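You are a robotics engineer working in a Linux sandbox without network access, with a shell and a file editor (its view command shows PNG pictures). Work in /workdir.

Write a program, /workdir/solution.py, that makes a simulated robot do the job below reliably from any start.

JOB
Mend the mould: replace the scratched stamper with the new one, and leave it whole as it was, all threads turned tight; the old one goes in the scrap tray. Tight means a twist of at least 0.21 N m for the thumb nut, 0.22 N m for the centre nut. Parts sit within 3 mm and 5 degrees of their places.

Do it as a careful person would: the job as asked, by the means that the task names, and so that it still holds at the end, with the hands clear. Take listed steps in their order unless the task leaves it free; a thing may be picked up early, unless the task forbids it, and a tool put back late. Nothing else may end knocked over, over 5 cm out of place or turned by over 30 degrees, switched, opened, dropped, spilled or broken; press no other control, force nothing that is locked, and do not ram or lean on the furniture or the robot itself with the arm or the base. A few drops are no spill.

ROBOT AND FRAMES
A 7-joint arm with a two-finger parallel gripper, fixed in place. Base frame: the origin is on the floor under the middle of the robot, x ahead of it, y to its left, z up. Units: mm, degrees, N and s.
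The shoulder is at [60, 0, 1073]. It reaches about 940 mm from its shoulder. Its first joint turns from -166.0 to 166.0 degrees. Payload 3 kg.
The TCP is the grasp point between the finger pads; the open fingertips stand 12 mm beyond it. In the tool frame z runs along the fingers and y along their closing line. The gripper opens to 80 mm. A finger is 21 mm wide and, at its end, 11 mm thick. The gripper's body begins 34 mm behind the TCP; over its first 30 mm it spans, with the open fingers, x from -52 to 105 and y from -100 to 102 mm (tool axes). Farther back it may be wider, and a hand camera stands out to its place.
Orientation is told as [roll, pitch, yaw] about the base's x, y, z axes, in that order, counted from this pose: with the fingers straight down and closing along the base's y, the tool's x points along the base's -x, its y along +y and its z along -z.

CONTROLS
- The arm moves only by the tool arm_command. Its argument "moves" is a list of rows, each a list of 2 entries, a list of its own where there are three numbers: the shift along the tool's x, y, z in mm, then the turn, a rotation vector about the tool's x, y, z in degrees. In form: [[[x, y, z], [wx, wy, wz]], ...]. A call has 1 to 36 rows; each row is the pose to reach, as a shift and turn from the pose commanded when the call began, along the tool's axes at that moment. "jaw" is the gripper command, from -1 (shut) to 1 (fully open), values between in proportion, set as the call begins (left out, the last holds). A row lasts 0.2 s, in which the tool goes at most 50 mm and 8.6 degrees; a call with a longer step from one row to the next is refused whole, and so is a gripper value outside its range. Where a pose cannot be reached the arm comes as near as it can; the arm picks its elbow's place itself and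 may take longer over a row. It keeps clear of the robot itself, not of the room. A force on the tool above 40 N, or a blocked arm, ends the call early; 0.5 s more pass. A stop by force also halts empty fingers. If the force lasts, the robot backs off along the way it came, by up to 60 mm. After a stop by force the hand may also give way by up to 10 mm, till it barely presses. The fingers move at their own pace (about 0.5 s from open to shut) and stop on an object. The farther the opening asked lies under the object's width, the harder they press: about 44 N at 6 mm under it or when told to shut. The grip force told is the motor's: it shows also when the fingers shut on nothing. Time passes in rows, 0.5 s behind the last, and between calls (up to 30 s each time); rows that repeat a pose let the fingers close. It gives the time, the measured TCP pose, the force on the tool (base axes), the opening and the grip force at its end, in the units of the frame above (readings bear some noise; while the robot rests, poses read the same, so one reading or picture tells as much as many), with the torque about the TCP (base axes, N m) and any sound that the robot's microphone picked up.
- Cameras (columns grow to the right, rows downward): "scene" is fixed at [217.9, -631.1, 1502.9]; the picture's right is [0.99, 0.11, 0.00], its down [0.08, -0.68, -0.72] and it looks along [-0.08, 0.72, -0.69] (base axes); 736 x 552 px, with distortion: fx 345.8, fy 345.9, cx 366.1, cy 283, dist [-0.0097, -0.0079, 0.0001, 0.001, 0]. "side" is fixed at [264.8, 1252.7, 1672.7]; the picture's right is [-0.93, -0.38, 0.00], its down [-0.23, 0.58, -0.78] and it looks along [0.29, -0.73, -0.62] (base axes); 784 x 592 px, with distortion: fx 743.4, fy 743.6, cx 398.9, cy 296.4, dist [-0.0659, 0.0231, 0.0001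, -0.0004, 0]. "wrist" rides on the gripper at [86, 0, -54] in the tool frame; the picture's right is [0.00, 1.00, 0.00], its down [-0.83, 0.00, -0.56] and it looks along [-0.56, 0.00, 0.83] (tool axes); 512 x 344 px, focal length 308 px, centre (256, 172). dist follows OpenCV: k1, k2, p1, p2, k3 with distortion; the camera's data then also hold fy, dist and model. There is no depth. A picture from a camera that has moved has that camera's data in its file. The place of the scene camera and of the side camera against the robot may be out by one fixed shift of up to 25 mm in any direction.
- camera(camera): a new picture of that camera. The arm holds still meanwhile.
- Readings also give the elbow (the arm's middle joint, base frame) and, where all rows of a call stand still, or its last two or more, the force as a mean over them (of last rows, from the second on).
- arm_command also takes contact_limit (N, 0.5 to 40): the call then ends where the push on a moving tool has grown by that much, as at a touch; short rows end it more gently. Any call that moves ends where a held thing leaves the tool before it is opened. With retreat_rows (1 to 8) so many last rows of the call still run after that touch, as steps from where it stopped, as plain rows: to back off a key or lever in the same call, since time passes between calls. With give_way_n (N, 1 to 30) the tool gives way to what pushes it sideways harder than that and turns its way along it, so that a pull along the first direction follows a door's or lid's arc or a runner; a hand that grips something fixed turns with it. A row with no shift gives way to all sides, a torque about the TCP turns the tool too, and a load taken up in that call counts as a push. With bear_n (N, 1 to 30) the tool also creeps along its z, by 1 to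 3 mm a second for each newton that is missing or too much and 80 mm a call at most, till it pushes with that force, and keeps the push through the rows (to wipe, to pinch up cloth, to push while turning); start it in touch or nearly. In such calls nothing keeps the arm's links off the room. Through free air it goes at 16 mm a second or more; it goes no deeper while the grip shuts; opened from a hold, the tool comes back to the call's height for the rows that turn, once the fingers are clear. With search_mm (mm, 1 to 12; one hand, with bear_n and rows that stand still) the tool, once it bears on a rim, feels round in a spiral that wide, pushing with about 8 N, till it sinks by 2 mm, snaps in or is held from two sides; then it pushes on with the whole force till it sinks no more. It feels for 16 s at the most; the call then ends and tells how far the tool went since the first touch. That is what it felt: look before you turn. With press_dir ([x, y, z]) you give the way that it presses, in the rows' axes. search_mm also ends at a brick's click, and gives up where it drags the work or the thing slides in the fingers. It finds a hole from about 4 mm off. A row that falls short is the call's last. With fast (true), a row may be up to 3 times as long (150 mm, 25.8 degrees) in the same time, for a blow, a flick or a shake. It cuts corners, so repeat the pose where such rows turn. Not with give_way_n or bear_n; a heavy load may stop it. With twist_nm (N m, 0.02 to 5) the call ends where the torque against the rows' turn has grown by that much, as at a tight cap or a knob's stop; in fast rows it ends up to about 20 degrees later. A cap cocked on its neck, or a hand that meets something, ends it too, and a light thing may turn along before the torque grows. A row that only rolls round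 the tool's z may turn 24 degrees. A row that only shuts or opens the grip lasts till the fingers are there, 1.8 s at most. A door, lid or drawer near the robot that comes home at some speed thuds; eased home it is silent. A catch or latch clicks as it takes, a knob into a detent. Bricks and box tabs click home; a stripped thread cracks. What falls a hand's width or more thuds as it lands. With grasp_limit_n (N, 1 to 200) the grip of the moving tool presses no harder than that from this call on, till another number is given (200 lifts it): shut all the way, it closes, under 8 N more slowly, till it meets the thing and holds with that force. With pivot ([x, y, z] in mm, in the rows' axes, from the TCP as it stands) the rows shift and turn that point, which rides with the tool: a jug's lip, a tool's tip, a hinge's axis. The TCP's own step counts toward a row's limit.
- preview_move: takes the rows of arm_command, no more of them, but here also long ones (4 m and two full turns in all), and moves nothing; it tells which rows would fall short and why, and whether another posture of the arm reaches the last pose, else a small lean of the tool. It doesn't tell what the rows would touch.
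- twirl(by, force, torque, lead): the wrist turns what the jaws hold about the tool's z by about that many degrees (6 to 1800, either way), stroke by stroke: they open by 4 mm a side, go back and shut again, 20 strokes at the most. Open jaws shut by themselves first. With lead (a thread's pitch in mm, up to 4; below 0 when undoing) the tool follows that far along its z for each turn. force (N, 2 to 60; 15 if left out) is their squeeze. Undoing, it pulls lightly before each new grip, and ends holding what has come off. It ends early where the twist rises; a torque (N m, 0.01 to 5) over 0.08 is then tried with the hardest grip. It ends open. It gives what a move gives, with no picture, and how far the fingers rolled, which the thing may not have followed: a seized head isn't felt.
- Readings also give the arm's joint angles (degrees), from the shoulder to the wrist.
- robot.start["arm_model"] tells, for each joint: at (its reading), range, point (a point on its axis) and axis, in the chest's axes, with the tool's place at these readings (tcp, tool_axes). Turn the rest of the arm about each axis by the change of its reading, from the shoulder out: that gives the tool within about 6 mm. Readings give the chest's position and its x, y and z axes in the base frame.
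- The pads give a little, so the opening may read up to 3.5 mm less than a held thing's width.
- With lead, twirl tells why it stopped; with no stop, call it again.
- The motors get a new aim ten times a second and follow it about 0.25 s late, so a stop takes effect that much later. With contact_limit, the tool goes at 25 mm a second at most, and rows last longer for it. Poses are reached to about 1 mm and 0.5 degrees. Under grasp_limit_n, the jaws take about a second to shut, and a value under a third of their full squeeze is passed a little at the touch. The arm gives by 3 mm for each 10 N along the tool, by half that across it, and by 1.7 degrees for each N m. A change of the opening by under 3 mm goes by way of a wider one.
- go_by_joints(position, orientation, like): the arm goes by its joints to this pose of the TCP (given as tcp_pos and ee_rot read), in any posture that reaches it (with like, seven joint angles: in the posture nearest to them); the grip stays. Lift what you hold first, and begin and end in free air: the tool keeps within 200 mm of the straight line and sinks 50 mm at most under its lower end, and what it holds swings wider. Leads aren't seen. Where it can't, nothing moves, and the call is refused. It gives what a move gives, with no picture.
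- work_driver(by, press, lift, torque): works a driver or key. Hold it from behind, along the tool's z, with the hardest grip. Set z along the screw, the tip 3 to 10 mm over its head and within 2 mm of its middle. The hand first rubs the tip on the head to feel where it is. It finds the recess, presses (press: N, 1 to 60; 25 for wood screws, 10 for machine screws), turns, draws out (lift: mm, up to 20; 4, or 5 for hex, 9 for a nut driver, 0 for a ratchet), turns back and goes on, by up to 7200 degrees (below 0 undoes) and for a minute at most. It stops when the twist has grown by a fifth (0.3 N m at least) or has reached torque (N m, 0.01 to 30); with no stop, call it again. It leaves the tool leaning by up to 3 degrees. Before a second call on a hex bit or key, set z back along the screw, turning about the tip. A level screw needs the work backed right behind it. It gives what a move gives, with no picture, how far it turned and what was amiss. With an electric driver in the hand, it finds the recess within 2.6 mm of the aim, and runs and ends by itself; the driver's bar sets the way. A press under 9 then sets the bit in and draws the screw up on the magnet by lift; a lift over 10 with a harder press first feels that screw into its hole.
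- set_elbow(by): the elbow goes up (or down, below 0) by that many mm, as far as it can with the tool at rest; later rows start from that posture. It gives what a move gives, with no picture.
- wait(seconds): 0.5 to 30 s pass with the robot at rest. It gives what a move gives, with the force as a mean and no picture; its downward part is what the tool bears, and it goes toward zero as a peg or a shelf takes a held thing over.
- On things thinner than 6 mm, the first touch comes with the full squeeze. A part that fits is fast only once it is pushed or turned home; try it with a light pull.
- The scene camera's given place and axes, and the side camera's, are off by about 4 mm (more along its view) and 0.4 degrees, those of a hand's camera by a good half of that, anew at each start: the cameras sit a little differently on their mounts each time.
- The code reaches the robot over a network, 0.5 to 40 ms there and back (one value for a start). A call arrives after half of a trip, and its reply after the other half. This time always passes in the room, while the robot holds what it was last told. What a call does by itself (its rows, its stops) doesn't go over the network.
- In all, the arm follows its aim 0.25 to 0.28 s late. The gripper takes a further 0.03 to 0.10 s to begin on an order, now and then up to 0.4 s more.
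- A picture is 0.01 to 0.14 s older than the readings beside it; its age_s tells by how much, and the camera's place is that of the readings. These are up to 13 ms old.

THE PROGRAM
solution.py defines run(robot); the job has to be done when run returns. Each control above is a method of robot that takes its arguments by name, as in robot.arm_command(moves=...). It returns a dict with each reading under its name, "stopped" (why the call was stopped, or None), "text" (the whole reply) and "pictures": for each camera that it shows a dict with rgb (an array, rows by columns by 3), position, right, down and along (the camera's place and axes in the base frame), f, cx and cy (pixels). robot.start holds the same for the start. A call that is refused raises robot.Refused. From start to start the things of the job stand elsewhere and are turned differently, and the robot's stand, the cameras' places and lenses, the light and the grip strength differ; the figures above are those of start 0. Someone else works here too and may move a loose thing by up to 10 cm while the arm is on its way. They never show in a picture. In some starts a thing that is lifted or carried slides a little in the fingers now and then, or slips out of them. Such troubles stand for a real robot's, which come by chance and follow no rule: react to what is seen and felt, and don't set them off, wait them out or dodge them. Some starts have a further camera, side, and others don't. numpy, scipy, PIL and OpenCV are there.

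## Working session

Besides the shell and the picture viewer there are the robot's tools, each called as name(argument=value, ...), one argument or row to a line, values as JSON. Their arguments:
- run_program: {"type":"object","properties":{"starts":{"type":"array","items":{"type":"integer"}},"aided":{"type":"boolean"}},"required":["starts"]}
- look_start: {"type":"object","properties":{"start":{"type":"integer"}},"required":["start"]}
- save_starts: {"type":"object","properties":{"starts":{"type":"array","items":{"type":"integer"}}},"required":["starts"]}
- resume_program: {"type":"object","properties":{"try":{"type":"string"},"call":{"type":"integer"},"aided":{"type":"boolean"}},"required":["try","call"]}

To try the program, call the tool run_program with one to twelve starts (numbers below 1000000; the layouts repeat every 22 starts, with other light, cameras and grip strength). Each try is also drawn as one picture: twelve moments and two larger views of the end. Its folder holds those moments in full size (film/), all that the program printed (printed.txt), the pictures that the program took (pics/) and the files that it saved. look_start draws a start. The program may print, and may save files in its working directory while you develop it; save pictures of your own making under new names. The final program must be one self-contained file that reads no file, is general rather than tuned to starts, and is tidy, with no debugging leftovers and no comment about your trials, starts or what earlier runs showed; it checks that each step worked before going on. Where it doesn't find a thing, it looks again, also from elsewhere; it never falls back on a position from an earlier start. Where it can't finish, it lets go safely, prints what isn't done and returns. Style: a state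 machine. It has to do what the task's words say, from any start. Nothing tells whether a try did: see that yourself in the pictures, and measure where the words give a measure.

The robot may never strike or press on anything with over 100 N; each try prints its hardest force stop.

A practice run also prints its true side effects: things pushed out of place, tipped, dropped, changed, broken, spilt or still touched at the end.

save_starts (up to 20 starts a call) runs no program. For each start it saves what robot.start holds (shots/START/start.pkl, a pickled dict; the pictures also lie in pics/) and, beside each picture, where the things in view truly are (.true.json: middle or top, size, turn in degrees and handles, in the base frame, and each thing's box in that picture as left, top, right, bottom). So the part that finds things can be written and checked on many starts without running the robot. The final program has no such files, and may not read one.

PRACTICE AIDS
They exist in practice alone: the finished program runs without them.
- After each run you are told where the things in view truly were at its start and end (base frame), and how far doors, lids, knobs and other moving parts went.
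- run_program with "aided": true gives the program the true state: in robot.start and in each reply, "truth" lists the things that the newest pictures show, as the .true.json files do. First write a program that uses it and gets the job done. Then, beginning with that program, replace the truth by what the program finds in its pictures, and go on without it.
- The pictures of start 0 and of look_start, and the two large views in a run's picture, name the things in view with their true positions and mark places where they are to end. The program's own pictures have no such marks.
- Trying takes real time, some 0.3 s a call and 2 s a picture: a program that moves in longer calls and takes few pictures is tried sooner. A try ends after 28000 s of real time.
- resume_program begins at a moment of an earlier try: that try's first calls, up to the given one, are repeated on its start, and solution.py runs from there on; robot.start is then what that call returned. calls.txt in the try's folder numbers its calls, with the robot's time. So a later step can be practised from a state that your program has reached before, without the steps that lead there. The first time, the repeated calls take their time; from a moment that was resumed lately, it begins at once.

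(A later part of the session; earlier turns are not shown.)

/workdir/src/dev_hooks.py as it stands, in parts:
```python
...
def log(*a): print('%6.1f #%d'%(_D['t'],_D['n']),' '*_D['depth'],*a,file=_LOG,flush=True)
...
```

run_program(
  starts=[44,50,51,53,54,56,61,65],
  aided=true,
)

```text
start 44: the program ran to its end; ended at 1233 s after 562 calls; force stops 0; side effects: die washer2 on the floor; picture: runs/029_start44/film.png
truly, at the start (base frame, mm): stamper middle [544.0, 72.0, 746.0], turned -151.0 degrees; clamp ring middle [618.0, 400.0, 786.0], turned -90.0 degrees; thick washer middle [722.0, 400.0, 795.0], turned -90.0 degrees; thick washer middle [566.0, 490.0, 795.0], turned -90.0 degrees; thick washer middle [566.0, 310.0, 795.0], turned -90.0 degrees; thumb nut middle [722.0, 400.0, 807.0], turned -90.0 degrees; thumb nut middle [566.0, 490.0, 807.0], turned -90.0 degrees; thumb nut middle [566.0, 310.0, 807.0], turned -90.0 degrees; centre nut middle [618.0, 400.0, 801.0], turned -90.0 degrees; scratched stamper middle [618.0, 400.0, 786.0], turned -90.0 degrees; scrap tray top [820.0, 135.0, 744.0], turned -90.0 degrees
truly, at the end (base frame, mm): stamper middle [544.0, 72.0, 746.0], turned -151.0 degrees; clamp ring middle [618.0, 401.0, 786.0], turned -90.0 degrees; thick washer middle [673.0, -24.0, 744.0], turned -120.0 degrees; thick washer middle [617.0, -64.0, 744.0], turned 85.0 degrees; thick washer middle [198.0, -364.0, 4.0], turned 179.0 degrees; thumb nut middle [642.0, 192.0, 748.0], turned -159.0 degrees; thumb nut middle [538.0, 208.0, 748.0], turned 151.0 degrees; thumb nut middle [661.0, 140.0, 748.0], turned 156.0 degrees; centre nut middle [618.0, 400.0, 801.0], turned -90.0 degrees; scratched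 stamper middle [618.0, 400.0, 786.0], turned -90.0 degrees; scrap tray top [820.0, 135.0, 744.0], turned -90.0 degrees
LIFT_WASHERS: the washer 3 lies where the fingers cannot get at it
LIFT_WASHERS: the washer 3 lies where the fingers cannot get at it
Not done from LIFT_WASHERS on: the washer 3 was not found.

start 50: the program ran to its end; ended at 1698 s after 934 calls; force stops 0; side effects: none; picture: runs/029_start50/film.png
truly, at the start (base frame, mm): stamper middle [496.0, 336.0, 746.0], turned 138.0 degrees; clamp ring middle [568.0, 550.0, 786.0], turned -90.0 degrees; thick washer middle [672.0, 550.0, 795.0], turned -90.0 degrees; thick washer middle [516.0, 640.0, 795.0], turned -90.0 degrees; thick washer middle [516.0, 460.0, 795.0], turned -90.0 degrees; thumb nut middle [672.0, 550.0, 807.0], turned -90.0 degrees; thumb nut middle [516.0, 640.0, 807.0], turned -90.0 degrees; thumb nut middle [516.0, 460.0, 807.0], turned -90.0 degrees; centre nut middle [568.0, 550.0, 801.0], turned -90.0 degrees; scratched stamper middle [568.0, 550.0, 786.0], turned -90.0 degrees; scrap tray top [770.0, 285.0, 744.0], turned -90.0 degrees
truly, at the end (base frame, mm): stamper middle [568.0, 550.0, 786.0], turned 138.0 degrees; clamp ring middle [912.0, 33.0, 745.0], turned 83.0 degrees; thick washer middle [779.0, 113.0, 744.0], turned -103.0 degrees; thick washer middle [758.0, 48.0, 744.0], turned -119.0 degrees; thick washer middle [696.0, 37.0, 744.0], turned -120.0 degrees; thumb nut middle [609.0, 253.0, 748.0], turned 180.0 degrees; thumb nut middle [625.0, 309.0, 748.0], turned 98.0 degrees; thumb nut middle [713.0, 106.0, 748.0], turned 107.0 degrees; centre nut middle [568.0, 550.0, 801.0], turned 73.0 degrees; scratched stamper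 middle [766.0, 285.0, 750.0], turned -105.0 degrees; scrap tray top [770.0, 285.0, 744.0], turned -90.0 degrees; scrap tray middle [770.0, 285.0, 751.0], turned -90.0 degrees; hose chart middle [972.0, -340.0, 873.0], turned -90.0 degrees
SCREW_ON_CENTRE_NUT: the fingers hold 0 mm in place of 38 mm
Not done from FIT_RING on: the bench has no room for the clamp ring.

start 51: the program ran to its end; ended at 3009 s after 1423 calls; force stops 3, the hardest at 40 N; side effects: none; picture: runs/029_start51/film.png
truly, at the start (base frame, mm): stamper middle [221.0, -425.0, 746.0], turned -166.0 degrees; clamp ring middle [500.0, -468.0, 786.0], turned 180.0 degrees; thick washer middle [500.0, -572.0, 795.0], turned 180.0 degrees; thick washer middle [590.0, -416.0, 795.0], turned 180.0 degrees; thick washer middle [410.0, -416.0, 795.0], turned -180.0 degrees; thumb nut middle [500.0, -572.0, 807.0], turned -180.0 degrees; thumb nut middle [590.0, -416.0, 807.0], turned -180.0 degrees; thumb nut middle [410.0, -416.0, 807.0], turned 180.0 degrees; centre nut middle [500.0, -468.0, 801.0], turned 180.0 degrees; scratched stamper middle [500.0, -468.0, 786.0], turned 180.0 degrees; scrap tray top [235.0, -670.0, 744.0], turned -180.0 degrees; scrap tray middle [235.0, -670.0, 751.0], turned -180.0 degrees
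truly, at the end (base frame, mm): stamper middle [500.0, -468.0, 786.0], turned 162.0 degrees; clamp ring middle [-24.0, -368.0, 745.0], turned -179.0 degrees; thick washer middle [-3.0, -701.0, 744.0], turned 149.0 degrees; thick washer middle [666.0, -323.0, 744.0], turned 142.0 degrees; thick washer middle [60.0, -735.0, 744.0], turned 135.0 degrees; thumb nut middle [52.0, -663.0, 748.0], turned -49.0 degrees; thumb nut middle [709.0, -380.0, 748.0], turned -173.0 degrees; thumb nut middle [344.0, -324.0, 748.0], turned 98.0 degrees; centre nut middle [118.0, -480.0, 759.0], turned 76.0 degrees; scratched stamper middle [226.0, -665.0, 750.0], turned 150.0 degrees; scrap tray top [233.0, -673.0, 744.0], turned 179.0 degrees; leaflet middle [594.0, -752.0, 873.0], turned -177.0 degrees; scrap tray middle [233.0, -673.0, 751.0], turned 179.0 degrees
LIFT_WASHERS: the fingers hold 29 mm in place of 24 mm
LIFT_WASHERS: the washer 1 lies where the fingers cannot get at it
UNSCREW_CENTRE_NUT: the fingers hold 7 mm in place of 38 mm
SCREW_ON_CENTRE_NUT: the arm was stopped: stopped in row 1: the force on the tool passed its limit at 40 N (the readings are from after the stop); the commanded pose is now the measured one
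SCREW_ON_CENTRE_NUT: the fingers hold 0 mm in place of 38 mm
SCREW_ON_CENTRE_NUT: the fingers hold 31 mm in place of 38 mm
SCREW_ON_CENTRE_NUT: the fingers hold 32 mm in place of 38 mm
SCREW_ON_CENTRE_NUT: the fingers hold 31 mm in place of 38 mm
SCREW_ON_CENTRE_NUT: no grasp of the centre nut serves
SCREW_ON_CENTRE_NUT: the fingers hold 32 mm in place of 38 mm
SCREW_ON_CENTRE_NUT: the fingers hold 7 mm in place of 38 mm
SCREW_ON_CENTRE_NUT: the fingers hold 7 mm in place of 38 mm
SCREW_ON_CENTRE_NUT: the fingers hold 8 mm in place of 38 mm
SCREW_ON_CENTRE_NUT: the fingers hold 8 mm in place of 38 mm
Not done from SCREW_ON_CENTRE_NUT on: the fingers hold 8 mm in place of 38 mm.

start 53: the program ran to its end; ended at 2147 s after 1249 calls; force stops 0; side effects: none; picture: runs/029_start53/film.png
truly, at the start (base frame, mm): stamper middle [380.0, 264.0, 746.0], turned 171.0 degrees; clamp ring middle [468.0, 550.0, 786.0], turned -90.0 degrees; thick washer middle [572.0, 550.0, 795.0], turned -90.0 degrees; thick washer middle [416.0, 640.0, 795.0], turned -90.0 degrees; thick washer middle [416.0, 460.0, 795.0], turned -90.0 degrees; thumb nut middle [572.0, 550.0, 807.0], turned -90.0 degrees; thumb nut middle [416.0, 640.0, 807.0], turned -90.0 degrees; thumb nut middle [416.0, 460.0, 807.0], turned -90.0 degrees; centre nut middle [468.0, 550.0, 801.0], turned -90.0 degrees; scratched stamper middle [468.0, 550.0, 786.0], turned -90.0 degrees; scrap tray top [670.0, 285.0, 744.0], turned -90.0 degrees; scrap tray middle [670.0, 285.0, 751.0], turned -90.0 degrees
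truly, at the end (base frame, mm): stamper middle [468.0, 550.0, 786.0], turned 170.0 degrees; clamp ring middle [468.0, 550.0, 786.0], turned -90.0 degrees; thick washer middle [572.0, 550.0, 795.0], turned -71.0 degrees; thick washer middle [415.0, 640.0, 795.0], turned -173.0 degrees; thick washer middle [416.0, 460.0, 795.0], turned -90.0 degrees; thumb nut middle [572.0, 550.0, 807.0], turned -103.0 degrees; thumb nut middle [416.0, 640.0, 807.0], turned -142.0 degrees; thumb nut middle [416.0, 460.0, 807.0], turned -169.0 degrees; centre nut middle [468.0, 550.0, 801.0], turned -126.0 degrees; scratched stamper middle [669.0, 284.0, 750.0], turned -120.0 degrees; scrap tray top [670.0, 285.0, 744.0], turned -90.0 degrees; leaflet middle [820.0, 652.0, 873.0], turned -105.0 degrees; scrap tray middle [670.0, 285.0, 751.0], turned -90.0 degrees
UNSCREW_THUMB_NUTS: the fingers hold 0 mm in place of 30 mm
TIGHTEN_THUMB_NUTS: a pose was out of reach
The mould is mended.

start 54: the program ran to its end; ended at 1733 s after 1042 calls; force stops 0; side effects: none; picture: runs/029_start54/film.png
truly, at the start (base frame, mm): stamper middle [483.0, 286.0, 746.0], turned -5.0 degrees; clamp ring middle [568.0, 500.0, 786.0], turned -90.0 degrees; thick washer middle [672.0, 500.0, 795.0], turned -90.0 degrees; thick washer middle [516.0, 590.0, 795.0], turned -90.0 degrees; thick washer middle [516.0, 410.0, 795.0], turned -90.0 degrees; thumb nut middle [672.0, 500.0, 807.0], turned -90.0 degrees; thumb nut middle [516.0, 590.0, 807.0], turned -90.0 degrees; thumb nut middle [516.0, 410.0, 807.0], turned -90.0 degrees; centre nut middle [568.0, 500.0, 801.0], turned -90.0 degrees; scratched stamper middle [568.0, 500.0, 786.0], turned -90.0 degrees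; scrap tray top [770.0, 235.0, 744.0], turned -90.0 degrees
truly, at the end (base frame, mm): stamper middle [568.0, 499.0, 786.0], turned -5.0 degrees; clamp ring middle [569.0, 499.0, 786.0], turned -90.0 degrees; thick washer middle [672.0, 500.0, 795.0], turned -107.0 degrees; thick washer middle [645.0, 318.0, 744.0], turned 153.0 degrees; thick washer middle [721.0, -12.0, 744.0], turned -83.0 degrees; thumb nut middle [609.0, 216.0, 748.0], turned -124.0 degrees; thumb nut middle [432.0, 687.0, 748.0], turned -34.0 degrees; thumb nut middle [709.0, 56.0, 748.0], turned 140.0 degrees; centre nut middle [568.0, 500.0, 801.0], turned -11.0 degrees; scratched stamper middle [769.0, 233.0, 750.0], turned -90.0 degrees; scrap tray top [770.0, 235.0, 744.0], turned -90.0 degrees; scrap tray middle [770.0, 235.0, 751.0], turned -90.0 degrees; leaflet middle [877.0, 644.0, 873.0], turned -103.0 degrees
FIT_WASHERS: the washer 2 lies where the fingers cannot get at it
FIT_WASHERS: the washer 2 lies where the fingers cannot get at it
FIT_WASHERS: the washer 2 does not come free
Not done from FIT_WASHERS on: the washer 2 lies where the fingers cannot get at it.

start 56: the program ran to its end; ended at 382 s after 205 calls; force stops 0; side effects: die nut1 on the floor; picture: runs/029_start56/film.png
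truly, at the start (base frame, mm): stamper middle [570.0, 32.0, 746.0], turned -89.0 degrees; clamp ring middle [618.0, 350.0, 786.0], turned -90.0 degrees; thick washer middle [722.0, 350.0, 795.0], turned -90.0 degrees; thick washer middle [566.0, 440.0, 795.0], turned -90.0 degrees; thick washer middle [566.0, 260.0, 795.0], turned -90.0 degrees; thumb nut middle [722.0, 350.0, 807.0], turned -90.0 degrees; thumb nut middle [566.0, 440.0, 807.0], turned -90.0 degrees; thumb nut middle [566.0, 260.0, 807.0], turned -90.0 degrees; centre nut middle [618.0, 350.0, 801.0], turned -90.0 degrees; scratched stamper middle [618.0, 350.0, 786.0], turned -90.0 degrees; scrap tray top [820.0, 85.0, 744.0], turned -90.0 degrees; scrap tray middle [820.0, 85.0, 751.0], turned -90.0 degrees
truly, at the end (base frame, mm): stamper middle [570.0, 32.0, 746.0], turned -89.0 degrees; clamp ring middle [618.0, 350.0, 786.0], turned -90.0 degrees; thick washer middle [722.0, 350.0, 795.0], turned -90.0 degrees; thick washer middle [566.0, 440.0, 795.0], turned -90.0 degrees; thick washer middle [566.0, 260.0, 795.0], turned -90.0 degrees; thumb nut middle [655.0, 142.0, 748.0], turned -161.0 degrees; thumb nut middle [718.0, -66.0, 8.0], turned -97.0 degrees; thumb nut middle [566.0, 260.0, 807.0], turned -90.0 degrees; centre nut middle [618.0, 350.0, 801.0], turned -90.0 degrees; scratched stamper middle [618.0, 350.0, 786.0], turned -90.0 degrees; scrap tray top [820.0, 85.0, 744.0], turned -90.0 degrees; leaflet middle [924.0, 481.0, 873.0], turned -85.0 degrees; scrap tray middle [820.0, 85.0, 751.0], turned -90.0 degrees
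Not done from UNSCREW_THUMB_NUTS on: the thumb nut 2 was not found.

start 61: the program ran to its end; ended at 2317 s after 1374 calls; force stops 0; side effects: none; picture: runs/029_start61/film.png
truly, at the start (base frame, mm): stamper middle [448.0, 103.0, 746.0], turned 50.0 degrees; clamp ring middle [518.0, 350.0, 786.0], turned -90.0 degrees; thick washer middle [622.0, 350.0, 795.0], turned -90.0 degrees; thick washer middle [466.0, 440.0, 795.0], turned -90.0 degrees; thick washer middle [466.0, 260.0, 795.0], turned -90.0 degrees; thumb nut middle [622.0, 350.0, 807.0], turned -90.0 degrees; thumb nut middle [466.0, 440.0, 807.0], turned -90.0 degrees; thumb nut middle [466.0, 260.0, 807.0], turned -90.0 degrees; centre nut middle [518.0, 350.0, 801.0], turned -90.0 degrees; scratched stamper middle [518.0, 350.0, 786.0], turned -90.0 degrees; scrap tray top [720.0, 85.0, 744.0], turned -90.0 degrees
truly, at the end (base frame, mm): stamper middle [518.0, 350.0, 786.0], turned 66.0 degrees; clamp ring middle [518.0, 351.0, 786.0], turned -90.0 degrees; thick washer middle [622.0, 350.0, 795.0], turned -25.0 degrees; thick washer middle [466.0, 440.0, 795.0], turned 100.0 degrees; thick washer middle [466.0, 259.0, 795.0], turned -45.0 degrees; thumb nut middle [622.0, 350.0, 807.0], turned 141.0 degrees; thumb nut middle [466.0, 440.0, 807.0], turned -53.0 degrees; thumb nut middle [466.0, 260.0, 807.0], turned -149.0 degrees; centre nut middle [518.0, 350.0, 801.0], turned -101.0 degrees; scratched stamper middle [719.0, 85.0, 750.0], turned -105.0 degrees; scrap tray top [720.0, 85.0, 744.0], turned -90.0 degrees; leaflet middle [848.0, 489.0, 873.0], turned -90.0 degrees; scrap tray middle [720.0, 85.0, 751.0], turned -90.0 degrees
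LIFT_WASHERS: the fingers met something on their way down
LIFT_WASHERS: the fingers met something on their way down
FIT_RING: the clamp ring is not at its place
FIT_WASHERS: the washer 1 lies where the fingers cannot get at it
SCREW_ON_THUMB_NUTS: the thumb nut 1 lies where the fingers cannot get at it
SCREW_ON_THUMB_NUTS: the thumb nut 1 lies where the fingers cannot get at it
The mould is mended.

start 65: the program ran to its end; ended at 1624 s after 924 calls; force stops 1, the hardest at 40 N; side effects: none; picture: runs/029_start65/film.png
truly, at the start (base frame, mm): stamper middle [616.0, 40.0, 746.0], turned 167.0 degrees; clamp ring middle [668.0, 350.0, 786.0], turned -90.0 degrees; thick washer middle [772.0, 350.0, 795.0], turned -90.0 degrees; thick washer middle [616.0, 440.0, 795.0], turned -90.0 degrees; thick washer middle [616.0, 260.0, 795.0], turned -90.0 degrees; thumb nut middle [772.0, 350.0, 807.0], turned -90.0 degrees; thumb nut middle [616.0, 440.0, 807.0], turned -90.0 degrees; thumb nut middle [616.0, 260.0, 807.0], turned -90.0 degrees; centre nut middle [668.0, 350.0, 801.0], turned -90.0 degrees; scratched stamper middle [668.0, 350.0, 786.0], turned -90.0 degrees; scrap tray top [870.0, 85.0, 744.0], turned -90.0 degrees
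truly, at the end (base frame, mm): stamper middle [668.0, 350.0, 786.0], turned -178.0 degrees; clamp ring middle [668.0, 349.0, 786.0], turned -90.0 degrees; thick washer middle [772.0, 350.0, 795.0], turned 70.0 degrees; thick washer middle [616.0, 440.0, 795.0], turned -90.0 degrees; thick washer middle [616.0, 260.0, 795.0], turned -90.0 degrees; thumb nut middle [772.0, 350.0, 807.0], turned 13.0 degrees; thumb nut middle [616.0, 440.0, 807.0], turned -64.0 degrees; thumb nut middle [616.0, 260.0, 807.0], turned -15.0 degrees; centre nut middle [668.0, 350.0, 801.0], turned -123.0 degrees; scratched stamper middle [869.0, 83.0, 750.0], turned -105.0 degrees; scrap tray top [871.0, 85.0, 744.0], turned -90.0 degrees; leaflet middle [1017.0, 449.0, 873.0], turned -73.0 degrees; scrap tray middle [871.0, 85.0, 751.0], turned -90.0 degrees
FIT_WASHERS: the arm was stopped: stopped in row 7: the force on the tool passed its limit at 40 N (the readings are from after the stop); the commanded pose is now the measured one
SCREW_ON_THUMB_NUTS: the fingers met something on their way down
The mould is mended.
```

```bash
cd /workdir; for d in runs/029_*; do echo $d $(grep -c INJECTED $d/log.txt) $(grep -c 'Dropped' $d/log.txt); done; cat > ev.sh <<'E'
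#!/bin/bash
# ev.sh run_start from_call to_call : main events
awk -v a=$2 -v b=$3 '{n=substr($2,2)+0} n>=a && n<=b' /workdir/runs/$1/log.txt | grep 'INJECTED\|!!\|< examine T\|< locate\|> take\|> drag_out\|< rough_grasp\|> lower\|< lower F\|< choose_spot\|REFUSED\|< measure_load\|is_seated\|> feel_for\|is_bare F' | grep -v '> is_seated' | sed 's/  */ /g; s/ None//' | awk '{k=$0; sub(/^ *[0-9.]* #[0-9]* < (locate|examine True)/,"",k)} k!=p{print} {p=k}' | cut -d' ' -f3- | cut -c1-${W:-140}
E
chmod +x ev.sh; echo; ./ev.sh 029_start44 250 600 | tail -22; echo; ./ev.sh 029_start56 130 210 | head -12
```

```text
runs/029_start44 3 3
runs/029_start50 9 12
runs/029_start51 12 13
runs/029_start53 19 20
runs/029_start54 8 8
runs/029_start56 1 1
runs/029_start61 12 20
runs/029_start65 7 8

#261 < examine True [606.3 41.3 745. ] tilt 0.0 yaw -0.0 flat True ERR [-0.7 -0.7 0. ] true tilt 0 yaw 84.0
#261 < choose_spot [617.7 -63.9 740. ] 
#261 > take washer 2 [606.3 41.3 754.5] yaw15/0 36.0
#267 < measure_load _ washer 2 in hand [-2.1 -0.1 9.9] tilt 0.0 yaw 0.0 ERR [ 1.4 -0.3 -0.2] true tilt 0 yaw 85.0
#267 < choose_spot [617.7 -63.9 740. ] 
#269 < measure_load _ washer 2 in hand [-2.1 -0.1 9.9] tilt 0.0 yaw 0.0 ERR [0.8 1.1 0.1] true tilt 0 yaw 85.0
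#269 > lower [615.7 -64.4 753.9] yaw15/0
#273 < choose_spot [549.7 -79.9 740. ] 
#273 > take washer 3 [565.7 310. 804.5] yaw45/0 36.0
#279 < measure_load _ washer 3 in hand [-1.2 -0. 9. ] tilt 0.0 yaw -0.0 ERR [ 0.6 0.8 -0.5] true tilt 0 yaw -90.0
#279 < choose_spot [549.7 -79.9 740. ] 
#280 INJECTED SLIP washer 3 [566.2 301.6 827.1]
#282 !! park_load Dropped the part has slipped out of the fingers
#352 < examine True [716.6 332.6 773.7] tilt 83.2 yaw -120.1 flat False ERR [ 43.6 356.6 29.7] true tilt 0 yaw -120.0
#352 < choose_spot [753.7 -39.9 740. ] 
#352 > drag_out washer 3
#352 !! drag_out Trouble the washer 3 lies where the fingers cannot get at it
#364 < examine True [618.8 278.6 771.7] tilt 86.1 yaw -1.4 flat False ERR [-54.2 302.6 27.7] true tilt 0 yaw -120.0
#364 < choose_spot [741.7 -39.9 740. ] 
#364 > drag_out washer 3
#364 !! drag_out Trouble the washer 3 lies where the fingers cannot get at it
!! locate GiveUp the washer 3 was not found

#144 < measure_load _ thumb nut 2 in hand [-0.2 0. 4.5] tilt 0.0 yaw 0.0 ERR [-0.3 -0.4 0. ] true tilt 0 yaw -9.0
#144 < choose_spot [538.1 161.9 739.2] 
#145 INJECTED SLIP thumb nut 2 [547.5 257.6 834.7]
#147 !! park_load Dropped the part has slipped out of the fingers
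#203 !! locate GiveUp the thumb nut 2 was not found
```

```bash
cd /workdir; ./ev.sh 029_start50 1 1000 | grep 'ring\|!!' | tail -22; echo;  ./ev.sh 029_start54 1 1100 | awk '/INJECTED SLIP washer 2/{c++} {a[NR]=$0} END{for(i=NR-30;i<=NR;i++)print a[i]}' | cut -c1-120; ./ev.sh 029_start54 1 1100 | grep 'washer 2' | head -22 | tail -12
```

```text
#462 < measure_load _ clamp ring in hand [ -0.3 -101.5 12. ] tilt 2.7 yaw -0.0 ERR [0.1 0.2 4.1] true tilt 4 yaw -90.0
#465 INJECTED SLIP clamp ring [568.1 550.2 846.5]
#467 !! draw_up Dropped the part has slipped out of the fingers
#477 > take clamp ring [487.4 484.6 795.4] yaw-231/0 41.05
#487 < measure_load _ clamp ring in hand [ -0.5 -101.7 9.5] tilt 0.2 yaw -0.0 ERR [-1.1 -0.6 3.8] true tilt 1 yaw -90.0
#493 < measure_load _ clamp ring in hand [ -0.2 -101.3 14.9] tilt 3.3 yaw -0.2 ERR [-0.3 -0.1 3.7] true tilt 5 yaw -90.0
#502 < measure_load _ clamp ring in hand [ -0.1 -101.2 17. ] tilt 1.4 yaw 0.1 ERR [0.3 0.2 0.5] true tilt 2 yaw -90.0
#504 INJECTED SLIP clamp ring [576.8 290.9 831.9]
#506 !! park_load Dropped the part has slipped out of the fingers
#520 > take clamp ring [663.7 233.1 776.4] yaw58/0 41.05
#533 < measure_load _ clamp ring in hand [ -0.3 101.8 11.7] tilt 2.8 yaw -52.0 ERR [-0.6 0. 4.5] true tilt 3 yaw -142.0
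#537 < measure_load _ clamp ring in hand [ -0.6 101.8 11.9] tilt 0.4 yaw -52.1 ERR [-0.5 0.2 2.2] true tilt 0 yaw -142.0
#539 < measure_load _ clamp ring in hand [ -0.7 101.8 12.6] tilt 0.5 yaw 172.8 ERR [0.3 0.4 1.3] true tilt 1 yaw 83.0
!! park_load Dropped the part has slipped out of the fingers
!! draw_up Dropped the part has slipped out of the fingers
!! draw_up Dropped the part has slipped out of the fingers
!! draw_up Dropped the part has slipped out of the fingers
!! hover Dropped the part has slipped out of the fingers
!! hover Dropped the part has slipped out of the fingers
!! hover Dropped the part has slipped out of the fingers
!! take Trouble the fingers hold 0 mm in place of 38 mm
!! choose_spot GiveUp the bench has no room for the clamp ring

> drag_out washer 2
!! drag_out Trouble the washer 2 lies where the fingers cannot get at it
< examine True [644.7 317. 742.6] tilt 1.7 yaw -0.0 flat False ERR [-0.3 -1. -1.4] true tilt 180 yaw 153.0
< choose_spot [592.2 147.6 739.9] 
> drag_out washer 2
!! drag_out Trouble the washer 2 lies where the fingers cannot get at it
< examine True [645.2 317.9 742.6] tilt 0.8 yaw -0.0 flat False ERR [ 0.2 -0.1 -1.4] true tilt 180 yaw 153.0
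< choose_spot [592.2 147.6 739.9] 
> drag_out washer 2
!! drag_out Trouble the washer 2 lies where the fingers cannot get at it
< examine True [567. 368.1 750.7] tilt 7.2 yaw -0.5 flat False ERR [-78. 50.1 6.7] true tilt 180 yaw 153.0
< choose_spot [564.2 159.6 739.9] 
< rough_grasp ([567. 362.5 759.7] yaw90/20 36.0) 
> take washer 2 [567. 362.5 759.7] yaw90/20 36.0
!! lift Trouble the washer 2 does not come free
< examine True [645.2 318.4 742.7] tilt 0.4 yaw -0.0 flat False ERR [ 0.2 0.4 -1.3] true tilt 180 yaw 153.0
< choose_spot [592.2 147.6 739.9] 
> drag_out washer 2
!! drag_out Trouble the washer 2 lies where the fingers cannot get at it
< examine True [644.8 317.5 743.8] tilt 3.3 yaw -0.1 flat False ERR [-0.2 -0.5 -0.2] true tilt 180 yaw 153.0
< choose_spot [592.2 147.6 739.9] 
> drag_out washer 2
!! drag_out Trouble the washer 2 lies where the fingers cannot get at it
< examine True [645.3 318. 744.6] tilt 1.9 yaw -0.0 flat False ERR [ 0.3 -0. 0.6] true tilt 180 yaw 153.0
< choose_spot [592.2 147.6 739.9] 
> drag_out washer 2
!! drag_out Trouble the washer 2 lies where the fingers cannot get at it
< examine True [644.9 317.9 743.1] tilt 3.0 yaw -0.1 flat False ERR [-0.1 -0.1 -0.9] true tilt 180 yaw 153.0
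< choose_spot [592.2 147.6 739.9] 
> drag_out washer 2
!! drag_out Trouble the washer 2 lies where the fingers cannot get at it
> drag_out washer 2
!! drag_out Trouble the washer 2 lies where the fingers cannot get at it
> drag_out washer 2
!! drag_out Trouble the washer 2 lies where the fingers cannot get at it
> drag_out washer 2
!! drag_out Trouble the washer 2 lies where the fingers cannot get at it
> drag_out washer 2
!! drag_out Trouble the washer 2 lies where the fingers cannot get at it
> drag_out washer 2
!! drag_out Trouble the washer 2 lies where the fingers cannot get at it
> drag_out washer 2
!! drag_out Trouble the washer 2 lies where the fingers cannot get at it
```

```bash
cd /workdir; awk '{n=substr($2,2)+0} n>=915' runs/029_start50/log.txt | grep -v 'shot\|fit \[' | cut -c1-150 | tail -14; awk '{n=substr($2,2)+0} n>=506 && n<=520' runs/029_start50/log.txt | grep 'spot\|bare\|locate\|grasp' | cut -c1-150;  ./ev.sh 029_start54 1 1100 | grep 'washer 2' | head -12; python3 - <<'E'
import cv2,numpy as np,glob
ims=[]
for r in (50,54):
    f=sorted(glob.glob(f'runs/029_start{r}/map*.png'),key=lambda f:int(f.split('map')[1][:-4]))[-1]
    ims.append(cv2.resize(cv2.imread(f)[120:330,20:280],None,fx=3,fy=3,interpolation=0))
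cv2.imwrite('/tmp/a.png',np.hstack(ims))
E
```

```text
1689.9 #930  < screw_on_centre_nut _ 
1689.9 #930  > fit_ring
1689.9 #930   > locate clamp ring
1694.3 #931    . 19 [ 486.2 -319.5 -133.7    4.3   -4.9   80.9]  -> [830.4, 31.9, 969.1] [-0.1, -6.0, 2.5] F [-0.2, 0.2, -0.6]  T [-0.03, 0.02, 0.03] 
1694.3 #932   < locate None [910.9  31.4 745.9] tilt 0.0 yaw 172.6 flat True ERR [-1.1 -1.6  0.9] true tilt 0 yaw 83.0
1694.3 #932   > fetch clamp ring [568.3 549.5 786.9] (yaw-0/0)
1694.3 #932    > choose_grasp clamp ring [568.3 549.5 786.9] (yaw-0/0) _
1694.3 #932    > park clamp ring
1694.3 #932     > choose_spot clamp ring
1694.3 #932      !! choose_spot GiveUp the bench has no room for the clamp ring
1694.3 #932  > free_hand
1696.2 #933   . 3 [0. 0. 0. 0. 0. 0.] {'jaw': 0.5474999999999999} -> [830.0, 31.9, 969.4] [-0.1, -6.0, 2.5] F [-0.08, 0.31, -0.1] m T [0.0, 0.03, 0.02
1698.1 #934   . 7 [ -3.7  -0.  -34.8   0.   -0.    0. ] {'contact_limit': 12.0} -> [831.4, 28.9, 1005.9] [-0.1, -6.0, 2.5] F [-0.8, 0.0, -0.3]  T [-0.
1698.1 #934  cpu 172 MB 394
 873.3 #508   > locate clamp ring
 880.7 #514   < locate None [576.7 287.3 767.9] tilt 0.0 yaw -51.9 flat True ERR [0.7 0.3 4.9] true tilt 3 yaw -142.0
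 880.7 #514    > choose_spot clamp ring
 880.7 #514    < choose_spot [532.3 101.5 740.9] 
 884.6 #516    > is_bare _ [532.3 101.5 740.9] 121.0
 885.6 #518    < is_bare False 
 885.6 #518    > choose_spot clamp ring
 885.6 #518    < choose_spot [912.3  33.5 740.9] 
 888.3 #520    > is_bare _ [912.3  33.5 740.9] 121.0
 888.3 #520    < is_bare True 
 888.3 #520    > choose_grasp clamp ring [912.3  33.5 745.9] ..
 888.3 #520    < choose_grasp ([663.7 233.1 776.4] yaw58/0 41.05) 
#261 > take washer 2 [516.1 589.7 804.4] yaw60/0 36.0
#268 < measure_load _ washer 2 in hand [-0.8 0. 10.2] tilt 0.0 yaw 0.0 ERR [0.5 0.4 0.3] true tilt 0 yaw -90.0
#271 < measure_load _ washer 2 in hand [-0.7 0. 10.1] tilt 0.0 yaw -29.9 ERR [ 0.1 -0.3 0.1] true tilt 1 yaw -120.0
> take washer 2 [780.8 55.4 753.4] yaw15/0 36.0
< measure_load _ washer 2 in hand [-0.4 0. 9.3] tilt 0.0 yaw -29.9 ERR [0.2 0.6 0.4] true tilt 0 yaw -120.0
INJECTED SLIP washer 2 [618. 384.6 806.8]
> drag_out washer 2
!! drag_out Trouble the washer 2 lies where the fingers cannot get at it
> drag_out washer 2
!! drag_out Trouble the washer 2 lies where the fingers cannot get at it
> drag_out washer 2
!! drag_out Trouble the washer 2 lies where the fingers cannot get at it
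```

View /tmp/a.png

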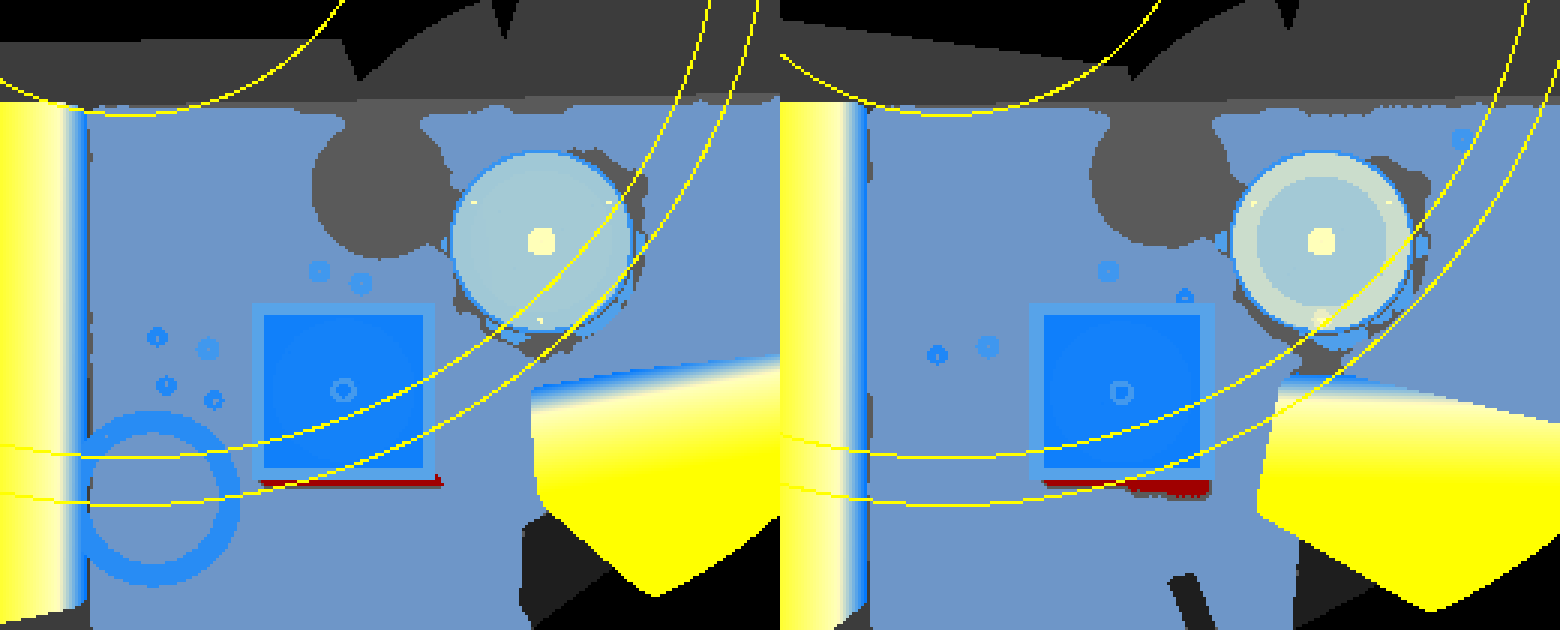

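```bash
cd /workdir; ls; wc -l src/*.py; cat build.sh; cat src/a_base.py
```

```text
__pycache__
ba.py
ba2.py
build.sh
dev1.py
dev2.py
dev3.py
dev4.py
dev5.py
e.py
ed.py
ev.sh
lay.py
lg.sh
lib.py
mos.py
ortho.py
pics
rs.sh
runs
sh.py
shots
solution.py
src
start0
t1.py
t10.py
t11.py
t12.py
t13.py
t14.py
t2.py
t3.py
t4.py
t5.py
t6.py
t7.py
t8.py
t9.py
tg.py
vw.py
xlib.py
   301 src/a_base.py
   146 src/b_parts.py
   354 src/c_vision.py
   204 src/d_bench.py
     6 src/dev_head.py
    92 src/dev_hooks.py
   810 src/e_hand.py
   255 src/f_job.py
  2168 total
#!/bin/bash
# build.sh [dev [extra.py]]
cd /workdir
cat src/[a-f]_*.py > solution.py
if [ -n "$1" ]; then cat src/dev_hooks.py $2 >> solution.py; fi
python3 -m py_compile solution.py && (python3 -m pyflakes solution.py 2>/dev/null | head; wc -l solution.py)
"""Mend the mould: swap the scratched stamper for the new one and build the mould up again.

The job is a state machine (class Job). All places come from the pictures; the constants are
the dimensions of the robot and of the parts. Units: mm, degrees, N, N m.
"""
from collections import Counter, deque
from contextlib import suppress
from copy import copy
from dataclasses import dataclass, replace
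from enum import Enum, auto
from functools import lru_cache
from itertools import chain

import cv2
import numpy as np
from scipy.ndimage import map_coordinates
from scipy.optimize import least_squares
from scipy.spatial.transform import Rotation


class Trouble(Exception):
    """A step did not work; it may be tried again."""


class Dropped(Trouble):
    """The held part has left the fingers."""


class OutOfReach(Trouble):
    """The arm has come to the end of a joint's range."""


class GiveUp(Exception):
    """The job cannot be finished."""


# ---------------------------------------------------------------- geometry

UP = np.array([0.0, 0.0, 1.0])
FINGERS_DOWN = np.diag([-1.0, 1.0, -1.0])
SHOULDER = np.array([60.0, 0.0, 1073.0])
WRIST_REACH = (235.0, 719.0)    # least and greatest distance from the shoulder to the wrist
WRIST_BACK, WRIST_ASIDE = 207.0, 88.0   # from the TCP to the wrist, along and across the tool
UPPER_ARM, FOREARM, FOREARM_KINK = 326.6, 392.8, 12.1
LEAST_BEND = (-22.0, 5.0)       # of the wrist, with the tool steep and with it leaning far
ROLL_RANGE = (-100.0, 190.0)    # the tool's yaw against the arm's bearing that the last joint allows


def norm(v):
    return np.linalg.norm(v, axis=-1)


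def turn(vector):
    return Rotation.from_rotvec(vector, degrees=True).as_matrix()


def turn_z(angle):
    return turn(np.multiply.outer(angle, UP))


def turn_vector(rot):
    return Rotation.from_matrix(rot).as_rotvec(degrees=True)


def wrap(angle, lowest=-180.0, period=360.0):
    return (angle - lowest) % period + lowest


def direction(angle):
    a = np.radians(angle)
    return np.stack([np.cos(a), np.sin(a), np.zeros_like(a)], axis=-1)


def angle_of(v):
    return np.degrees(np.arctan2(v[..., 1], v[..., 0]))


def at_height(pos, z):
    return np.array([pos[0], pos[1], z])


def apart(a, b):
    """The level distance between places."""
    return norm(np.asarray(a)[..., :2] - np.asarray(b)[..., :2])


def bearing(pos):
    return angle_of(pos - SHOULDER)


def tilt_of(rot):
    return np.degrees(np.arccos(min(1.0, abs(rot[2, 2]))))


def aligning(axis, goal=UP):
    """The least turn that brings an axis into a direction."""
    sideways = np.cross(axis, goal)
    return turn(sideways / (norm(sideways) + 1e-9) * np.degrees(np.arctan2(norm(sideways), axis @ goal)))


def tool_rotation(yaw, lean=0.0):
    """Fingers down, turned by yaw; lean tips them forward, away from the hand camera."""
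    return turn_z(yaw) @ turn([0.0, -lean, 0.0]) @ FINGERS_DOWN


def tool_yaw(rot):
    return angle_of(rot[:, 1]) - 90.0


def tool_roll(pos, rot):
    return wrap(tool_yaw(rot) - bearing(pos), np.mean(ROLL_RANGE) - 180.0)


def wrist_distance(pos, rot):
    to_wrist = pos - WRIST_BACK * rot[:, 2] - SHOULDER
    along = to_wrist @ rot[:, 2]
    return np.hypot(norm(to_wrist - along * rot[:, 2]) - WRIST_ASIDE, along)


def wrist_bend(pos, rot):
    """The angle from the forearm down to the tool, in the arm's plane with the elbow up."""
    to_wrist = pos - WRIST_BACK * rot[:, 2] - SHOULDER
    pitch = np.arctan2(-rot[2, 2], rot[:, 2] @ direction(angle_of(to_wrist)))
    out, down = norm(to_wrist[:2]) - WRIST_ASIDE * np.sin(pitch), WRIST_ASIDE * np.cos(pitch) - to_wrist[2]
    span = np.hypot(out, down)
    at_wrist = np.arccos(np.clip((span ** 2 + FOREARM ** 2 - UPPER_ARM ** 2) / (2 * span * FOREARM), -1.0, 1.0))
    return np.degrees(pitch - np.arctan2(down, out) - at_wrist) - FOREARM_KINK


def excess_reach(pos, rot):
    """How far a pose has to be drawn in toward the robot to be in easy reach."""
    return 1.1 * max(0.0, wrist_distance(pos, rot) - WRIST_REACH[1] + 8.0)


def reachable(pos, rot, margin=8.0):
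    return (WRIST_REACH[0] < wrist_distance(pos, rot) < WRIST_REACH[1] - margin
            and ROLL_RANGE[0] <= tool_roll(pos, rot) <= ROLL_RANGE[1]
            and wrist_bend(pos, rot) > np.interp(tilt_of(rot), (25.0, 50.0), LEAST_BEND))


# ---------------------------------------------------------------- the arm

ROW_TIME, MAX_ROWS = 0.2, 36
MAX_TURN, MAX_ROLL = 8.0, 23.0  # for each row
FIRM, HARDEST = 30, 200         # grips, N; with the first, one finger alone cannot trip the force stop
READING_VARIANCE = 0.65 ** 2
FEELING = {"contact_limit", "twist_nm", "bear_n"}   # options under which a call may end early


class Arm:
    """Moves the tool to poses in the base frame.

    The arm follows its commanded pose more closely than single readings tell, so that pose is
    carried along from call to call, and the readings are averaged into it.
    """

    def __init__(self, robot):
        self.robot = robot
        self.reading = robot.start
        self.held_width = None
        self.restart_estimate()

    @property
    def width(self):
        return self.reading["gripper_width"]

    def measured(self):
        rot = Rotation.from_euler("xyz", self.reading["ee_rot"], degrees=True).as_matrix()
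        return np.array(self.reading["tcp_pos"], float), rot @ FINGERS_DOWN

    def restart_estimate(self):
        self.pos, self.rot = self.measured()
        self.variance = READING_VARIANCE * np.eye(3)
        self.samples = 1

    def fuse_reading(self):
        pos, rot = self.measured()
        if norm(pos - self.pos) > 4.0 or norm(turn_vector(self.rot.T @ rot)) > 1.5:
            return self.restart_estimate()
        gain = self.variance @ np.linalg.inv(self.variance + READING_VARIANCE * np.eye(3))
        self.pos = self.pos + gain @ (pos - self.pos)
        self.variance = self.variance - gain @ self.variance + 1e-3 * np.eye(3)
        self.samples = min(self.samples + 1, 20)
        self.rot = self.rot @ turn(turn_vector(self.rot.T @ rot) / self.samples)

    def send(self, poses, bound=False, **options):
        """Runs rows given as poses, and tells whether a touch or a twist ended them early.

        bound says that the hand grips something fixed, so that its readings are strained.
        """
        rows, before = [], np.zeros(3)
        for pos, rot in poses:
            vector = turn_vector(self.rot.T @ rot)
            if norm(vector - before) > 180.0:
                vector = vector * (1.0 - 360.0 / norm(vector))
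            rows.append([(self.rot.T @ (pos - self.pos)).round(4).tolist(), vector.round(4).tolist()])
            before = vector
        last, start = self.reading, self.pos
        self.reading = self.robot.arm_command(moves=rows, **options)
        text, stopped = self.reading["text"], self.reading["stopped"]
        way = poses[-1][0] - start
        if stopped and "on the row's line" in text and norm(way) > 1.0 and norm(before) < 1.0:
            way = way / norm(way)
            self.pos = start + way * ((self.measured()[0] - start) @ way)
            self.variance = self.variance + READING_VARIANCE * np.outer(way, way)
        elif stopped or "out of reach" in text or {"bear_n", "give_way_n"} & set(options):
            self.restart_estimate()
        else:
            self.pos, self.rot = poses[-1]
            if not bound and norm(np.subtract(self.reading["tcp_pos"], last["tcp_pos"])) > 0.3:
                self.fuse_reading()
        if self.held_width and ("left the tool" in text or self.width < self.held_width - 5.0):
            self.held_width = None
            raise Dropped("the part has slipped out of the fingers")
        if stopped and ("passed its limit" in text or not FEELING & set(options)):
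            raise Trouble(f"the arm was stopped: {stopped}")
        if "out of reach" in text and norm(self.pos - poses[-1][0]) > 3.0 and not stopped:
            raise OutOfReach("a pose was out of reach")
        return bool(stopped)

    def go_home(self):
        """Goes by the joints to the pose and the posture that the arm had at the start."""
        start = self.robot.start
        self.reading = self.robot.go_by_joints(position=start["tcp_pos"], orientation=start["ee_rot"],
                                               like=start["joint angles"])
        self.restart_estimate()

    def run(self, poses, **options):
        return any(self.send(poses[first:first + MAX_ROWS], **options) for first in range(0, len(poses), MAX_ROWS))

    def line(self, pos, rot):
        """The straight way to a pose, turning the way round that the last joint allows.

        It gives the poses at shares of the way, and the angle turned in all.
        """
        start, yaw = self.pos, tool_yaw(self.rot)
        swing = wrap(bearing(pos) - bearing(start)) + tool_roll(pos, rot) - tool_roll(start, self.rot)
        slant = turn_z(-yaw) @ self.rot
        change = turn_vector(slant.T @ turn_z(-yaw - swing) @ rot)
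        return (lambda t: (start + t * (pos - start), turn_z(yaw + t * swing) @ slant @ turn(t * change)),
                abs(swing) + norm(change))

    @staticmethod
    def shares(rows, gentle=True):
        """The shares of a way at which so many rows end, with a soft start and stop."""
        count = max(1, int(np.ceil(rows)))
        steps = np.r_[0.4, np.ones(count - 1), 0.45, 0.15] if gentle and count > 2 else np.ones(count)
        return np.cumsum(steps) / steps.sum()

    def move(self, pos, rot=None, speed=220.0, pause=0, **options):
        way, angle = self.line(pos, self.rot if rot is None else rot)
        rows = max(norm(pos - self.pos) / (speed * ROW_TIME), angle / MAX_TURN)
        return self.run([way(t) for t in np.r_[np.zeros(pause), self.shares(rows, speed > 50.0)]], **options)

    def bearing_down(self, force):
        """The options of a call during which the tool presses straight down."""
        return {"bear_n": force, "press_dir": (self.rot.T @ -UP).round(4).tolist()}

    def rise(self, z, **options):
        if self.pos[2] < z - 0.5:
            return self.move(at_height(self.pos, z), **options)
        return False

    def feel(self, z, force=4.0, speed=6.0, **options):
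        """Goes slowly straight up or down to a height; true if it met something on the way."""
        return self.move(at_height(self.pos, z), speed=speed, contact_limit=force, **options)

    def spin(self, angle, lead=0.0, step=MAX_ROLL, **options):
        """Turns clockwise about the upright through the TCP, sinking by lead for each turn."""
        rolls = tilt_of(self.rot) < 1.0
        down = self.rot[:, 2] if rolls else -UP
        count = int(np.ceil(abs(angle) / min(step, MAX_ROLL if rolls else MAX_TURN)))
        return self.run([(self.pos + down * lead * a / 360.0, turn(down * a) @ self.rot)
                         for a in np.linspace(0.0, angle, count + 1)[1:]], **options)

    def loads(self):
        """The force on the resting tool, and the torque about the upright."""
        self.send([(self.pos, self.rot)] * 3, bound=True)
        return np.array(self.reading.get("mean force", self.reading["force"])), self.reading["ft_torque"][2]

    @staticmethod
    def jaw(width):
        return float(np.clip(width / 40.0 - 1.0, -1.0, 1.0))

    def set_jaw(self, width, **options):
        """Works the fingers, and waits till they have come to rest."""
        self.held_width = None
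        for _ in range(4):
            before = self.width
            self.send([(self.pos, self.rot)] * 3, bound=True, jaw=self.jaw(width), **options)
            pressing = width == 0 and self.reading["finger_force"] > 10.0
            if abs(self.width - width) < 1.5 or pressing or abs(self.width - before) < 0.2:
                break

    def grip(self, width, force=HARDEST):
        """Shuts the fingers on something that is that wide."""
        for limit in sorted({min(force, FIRM), force}):
            self.set_jaw(0, grasp_limit_n=limit)
        if not -3.5 < self.width - width < 2.0:
            raise Trouble(f"the fingers hold {self.width:.0f} mm in place of {width:.0f} mm")
        self.held_width = self.width
```

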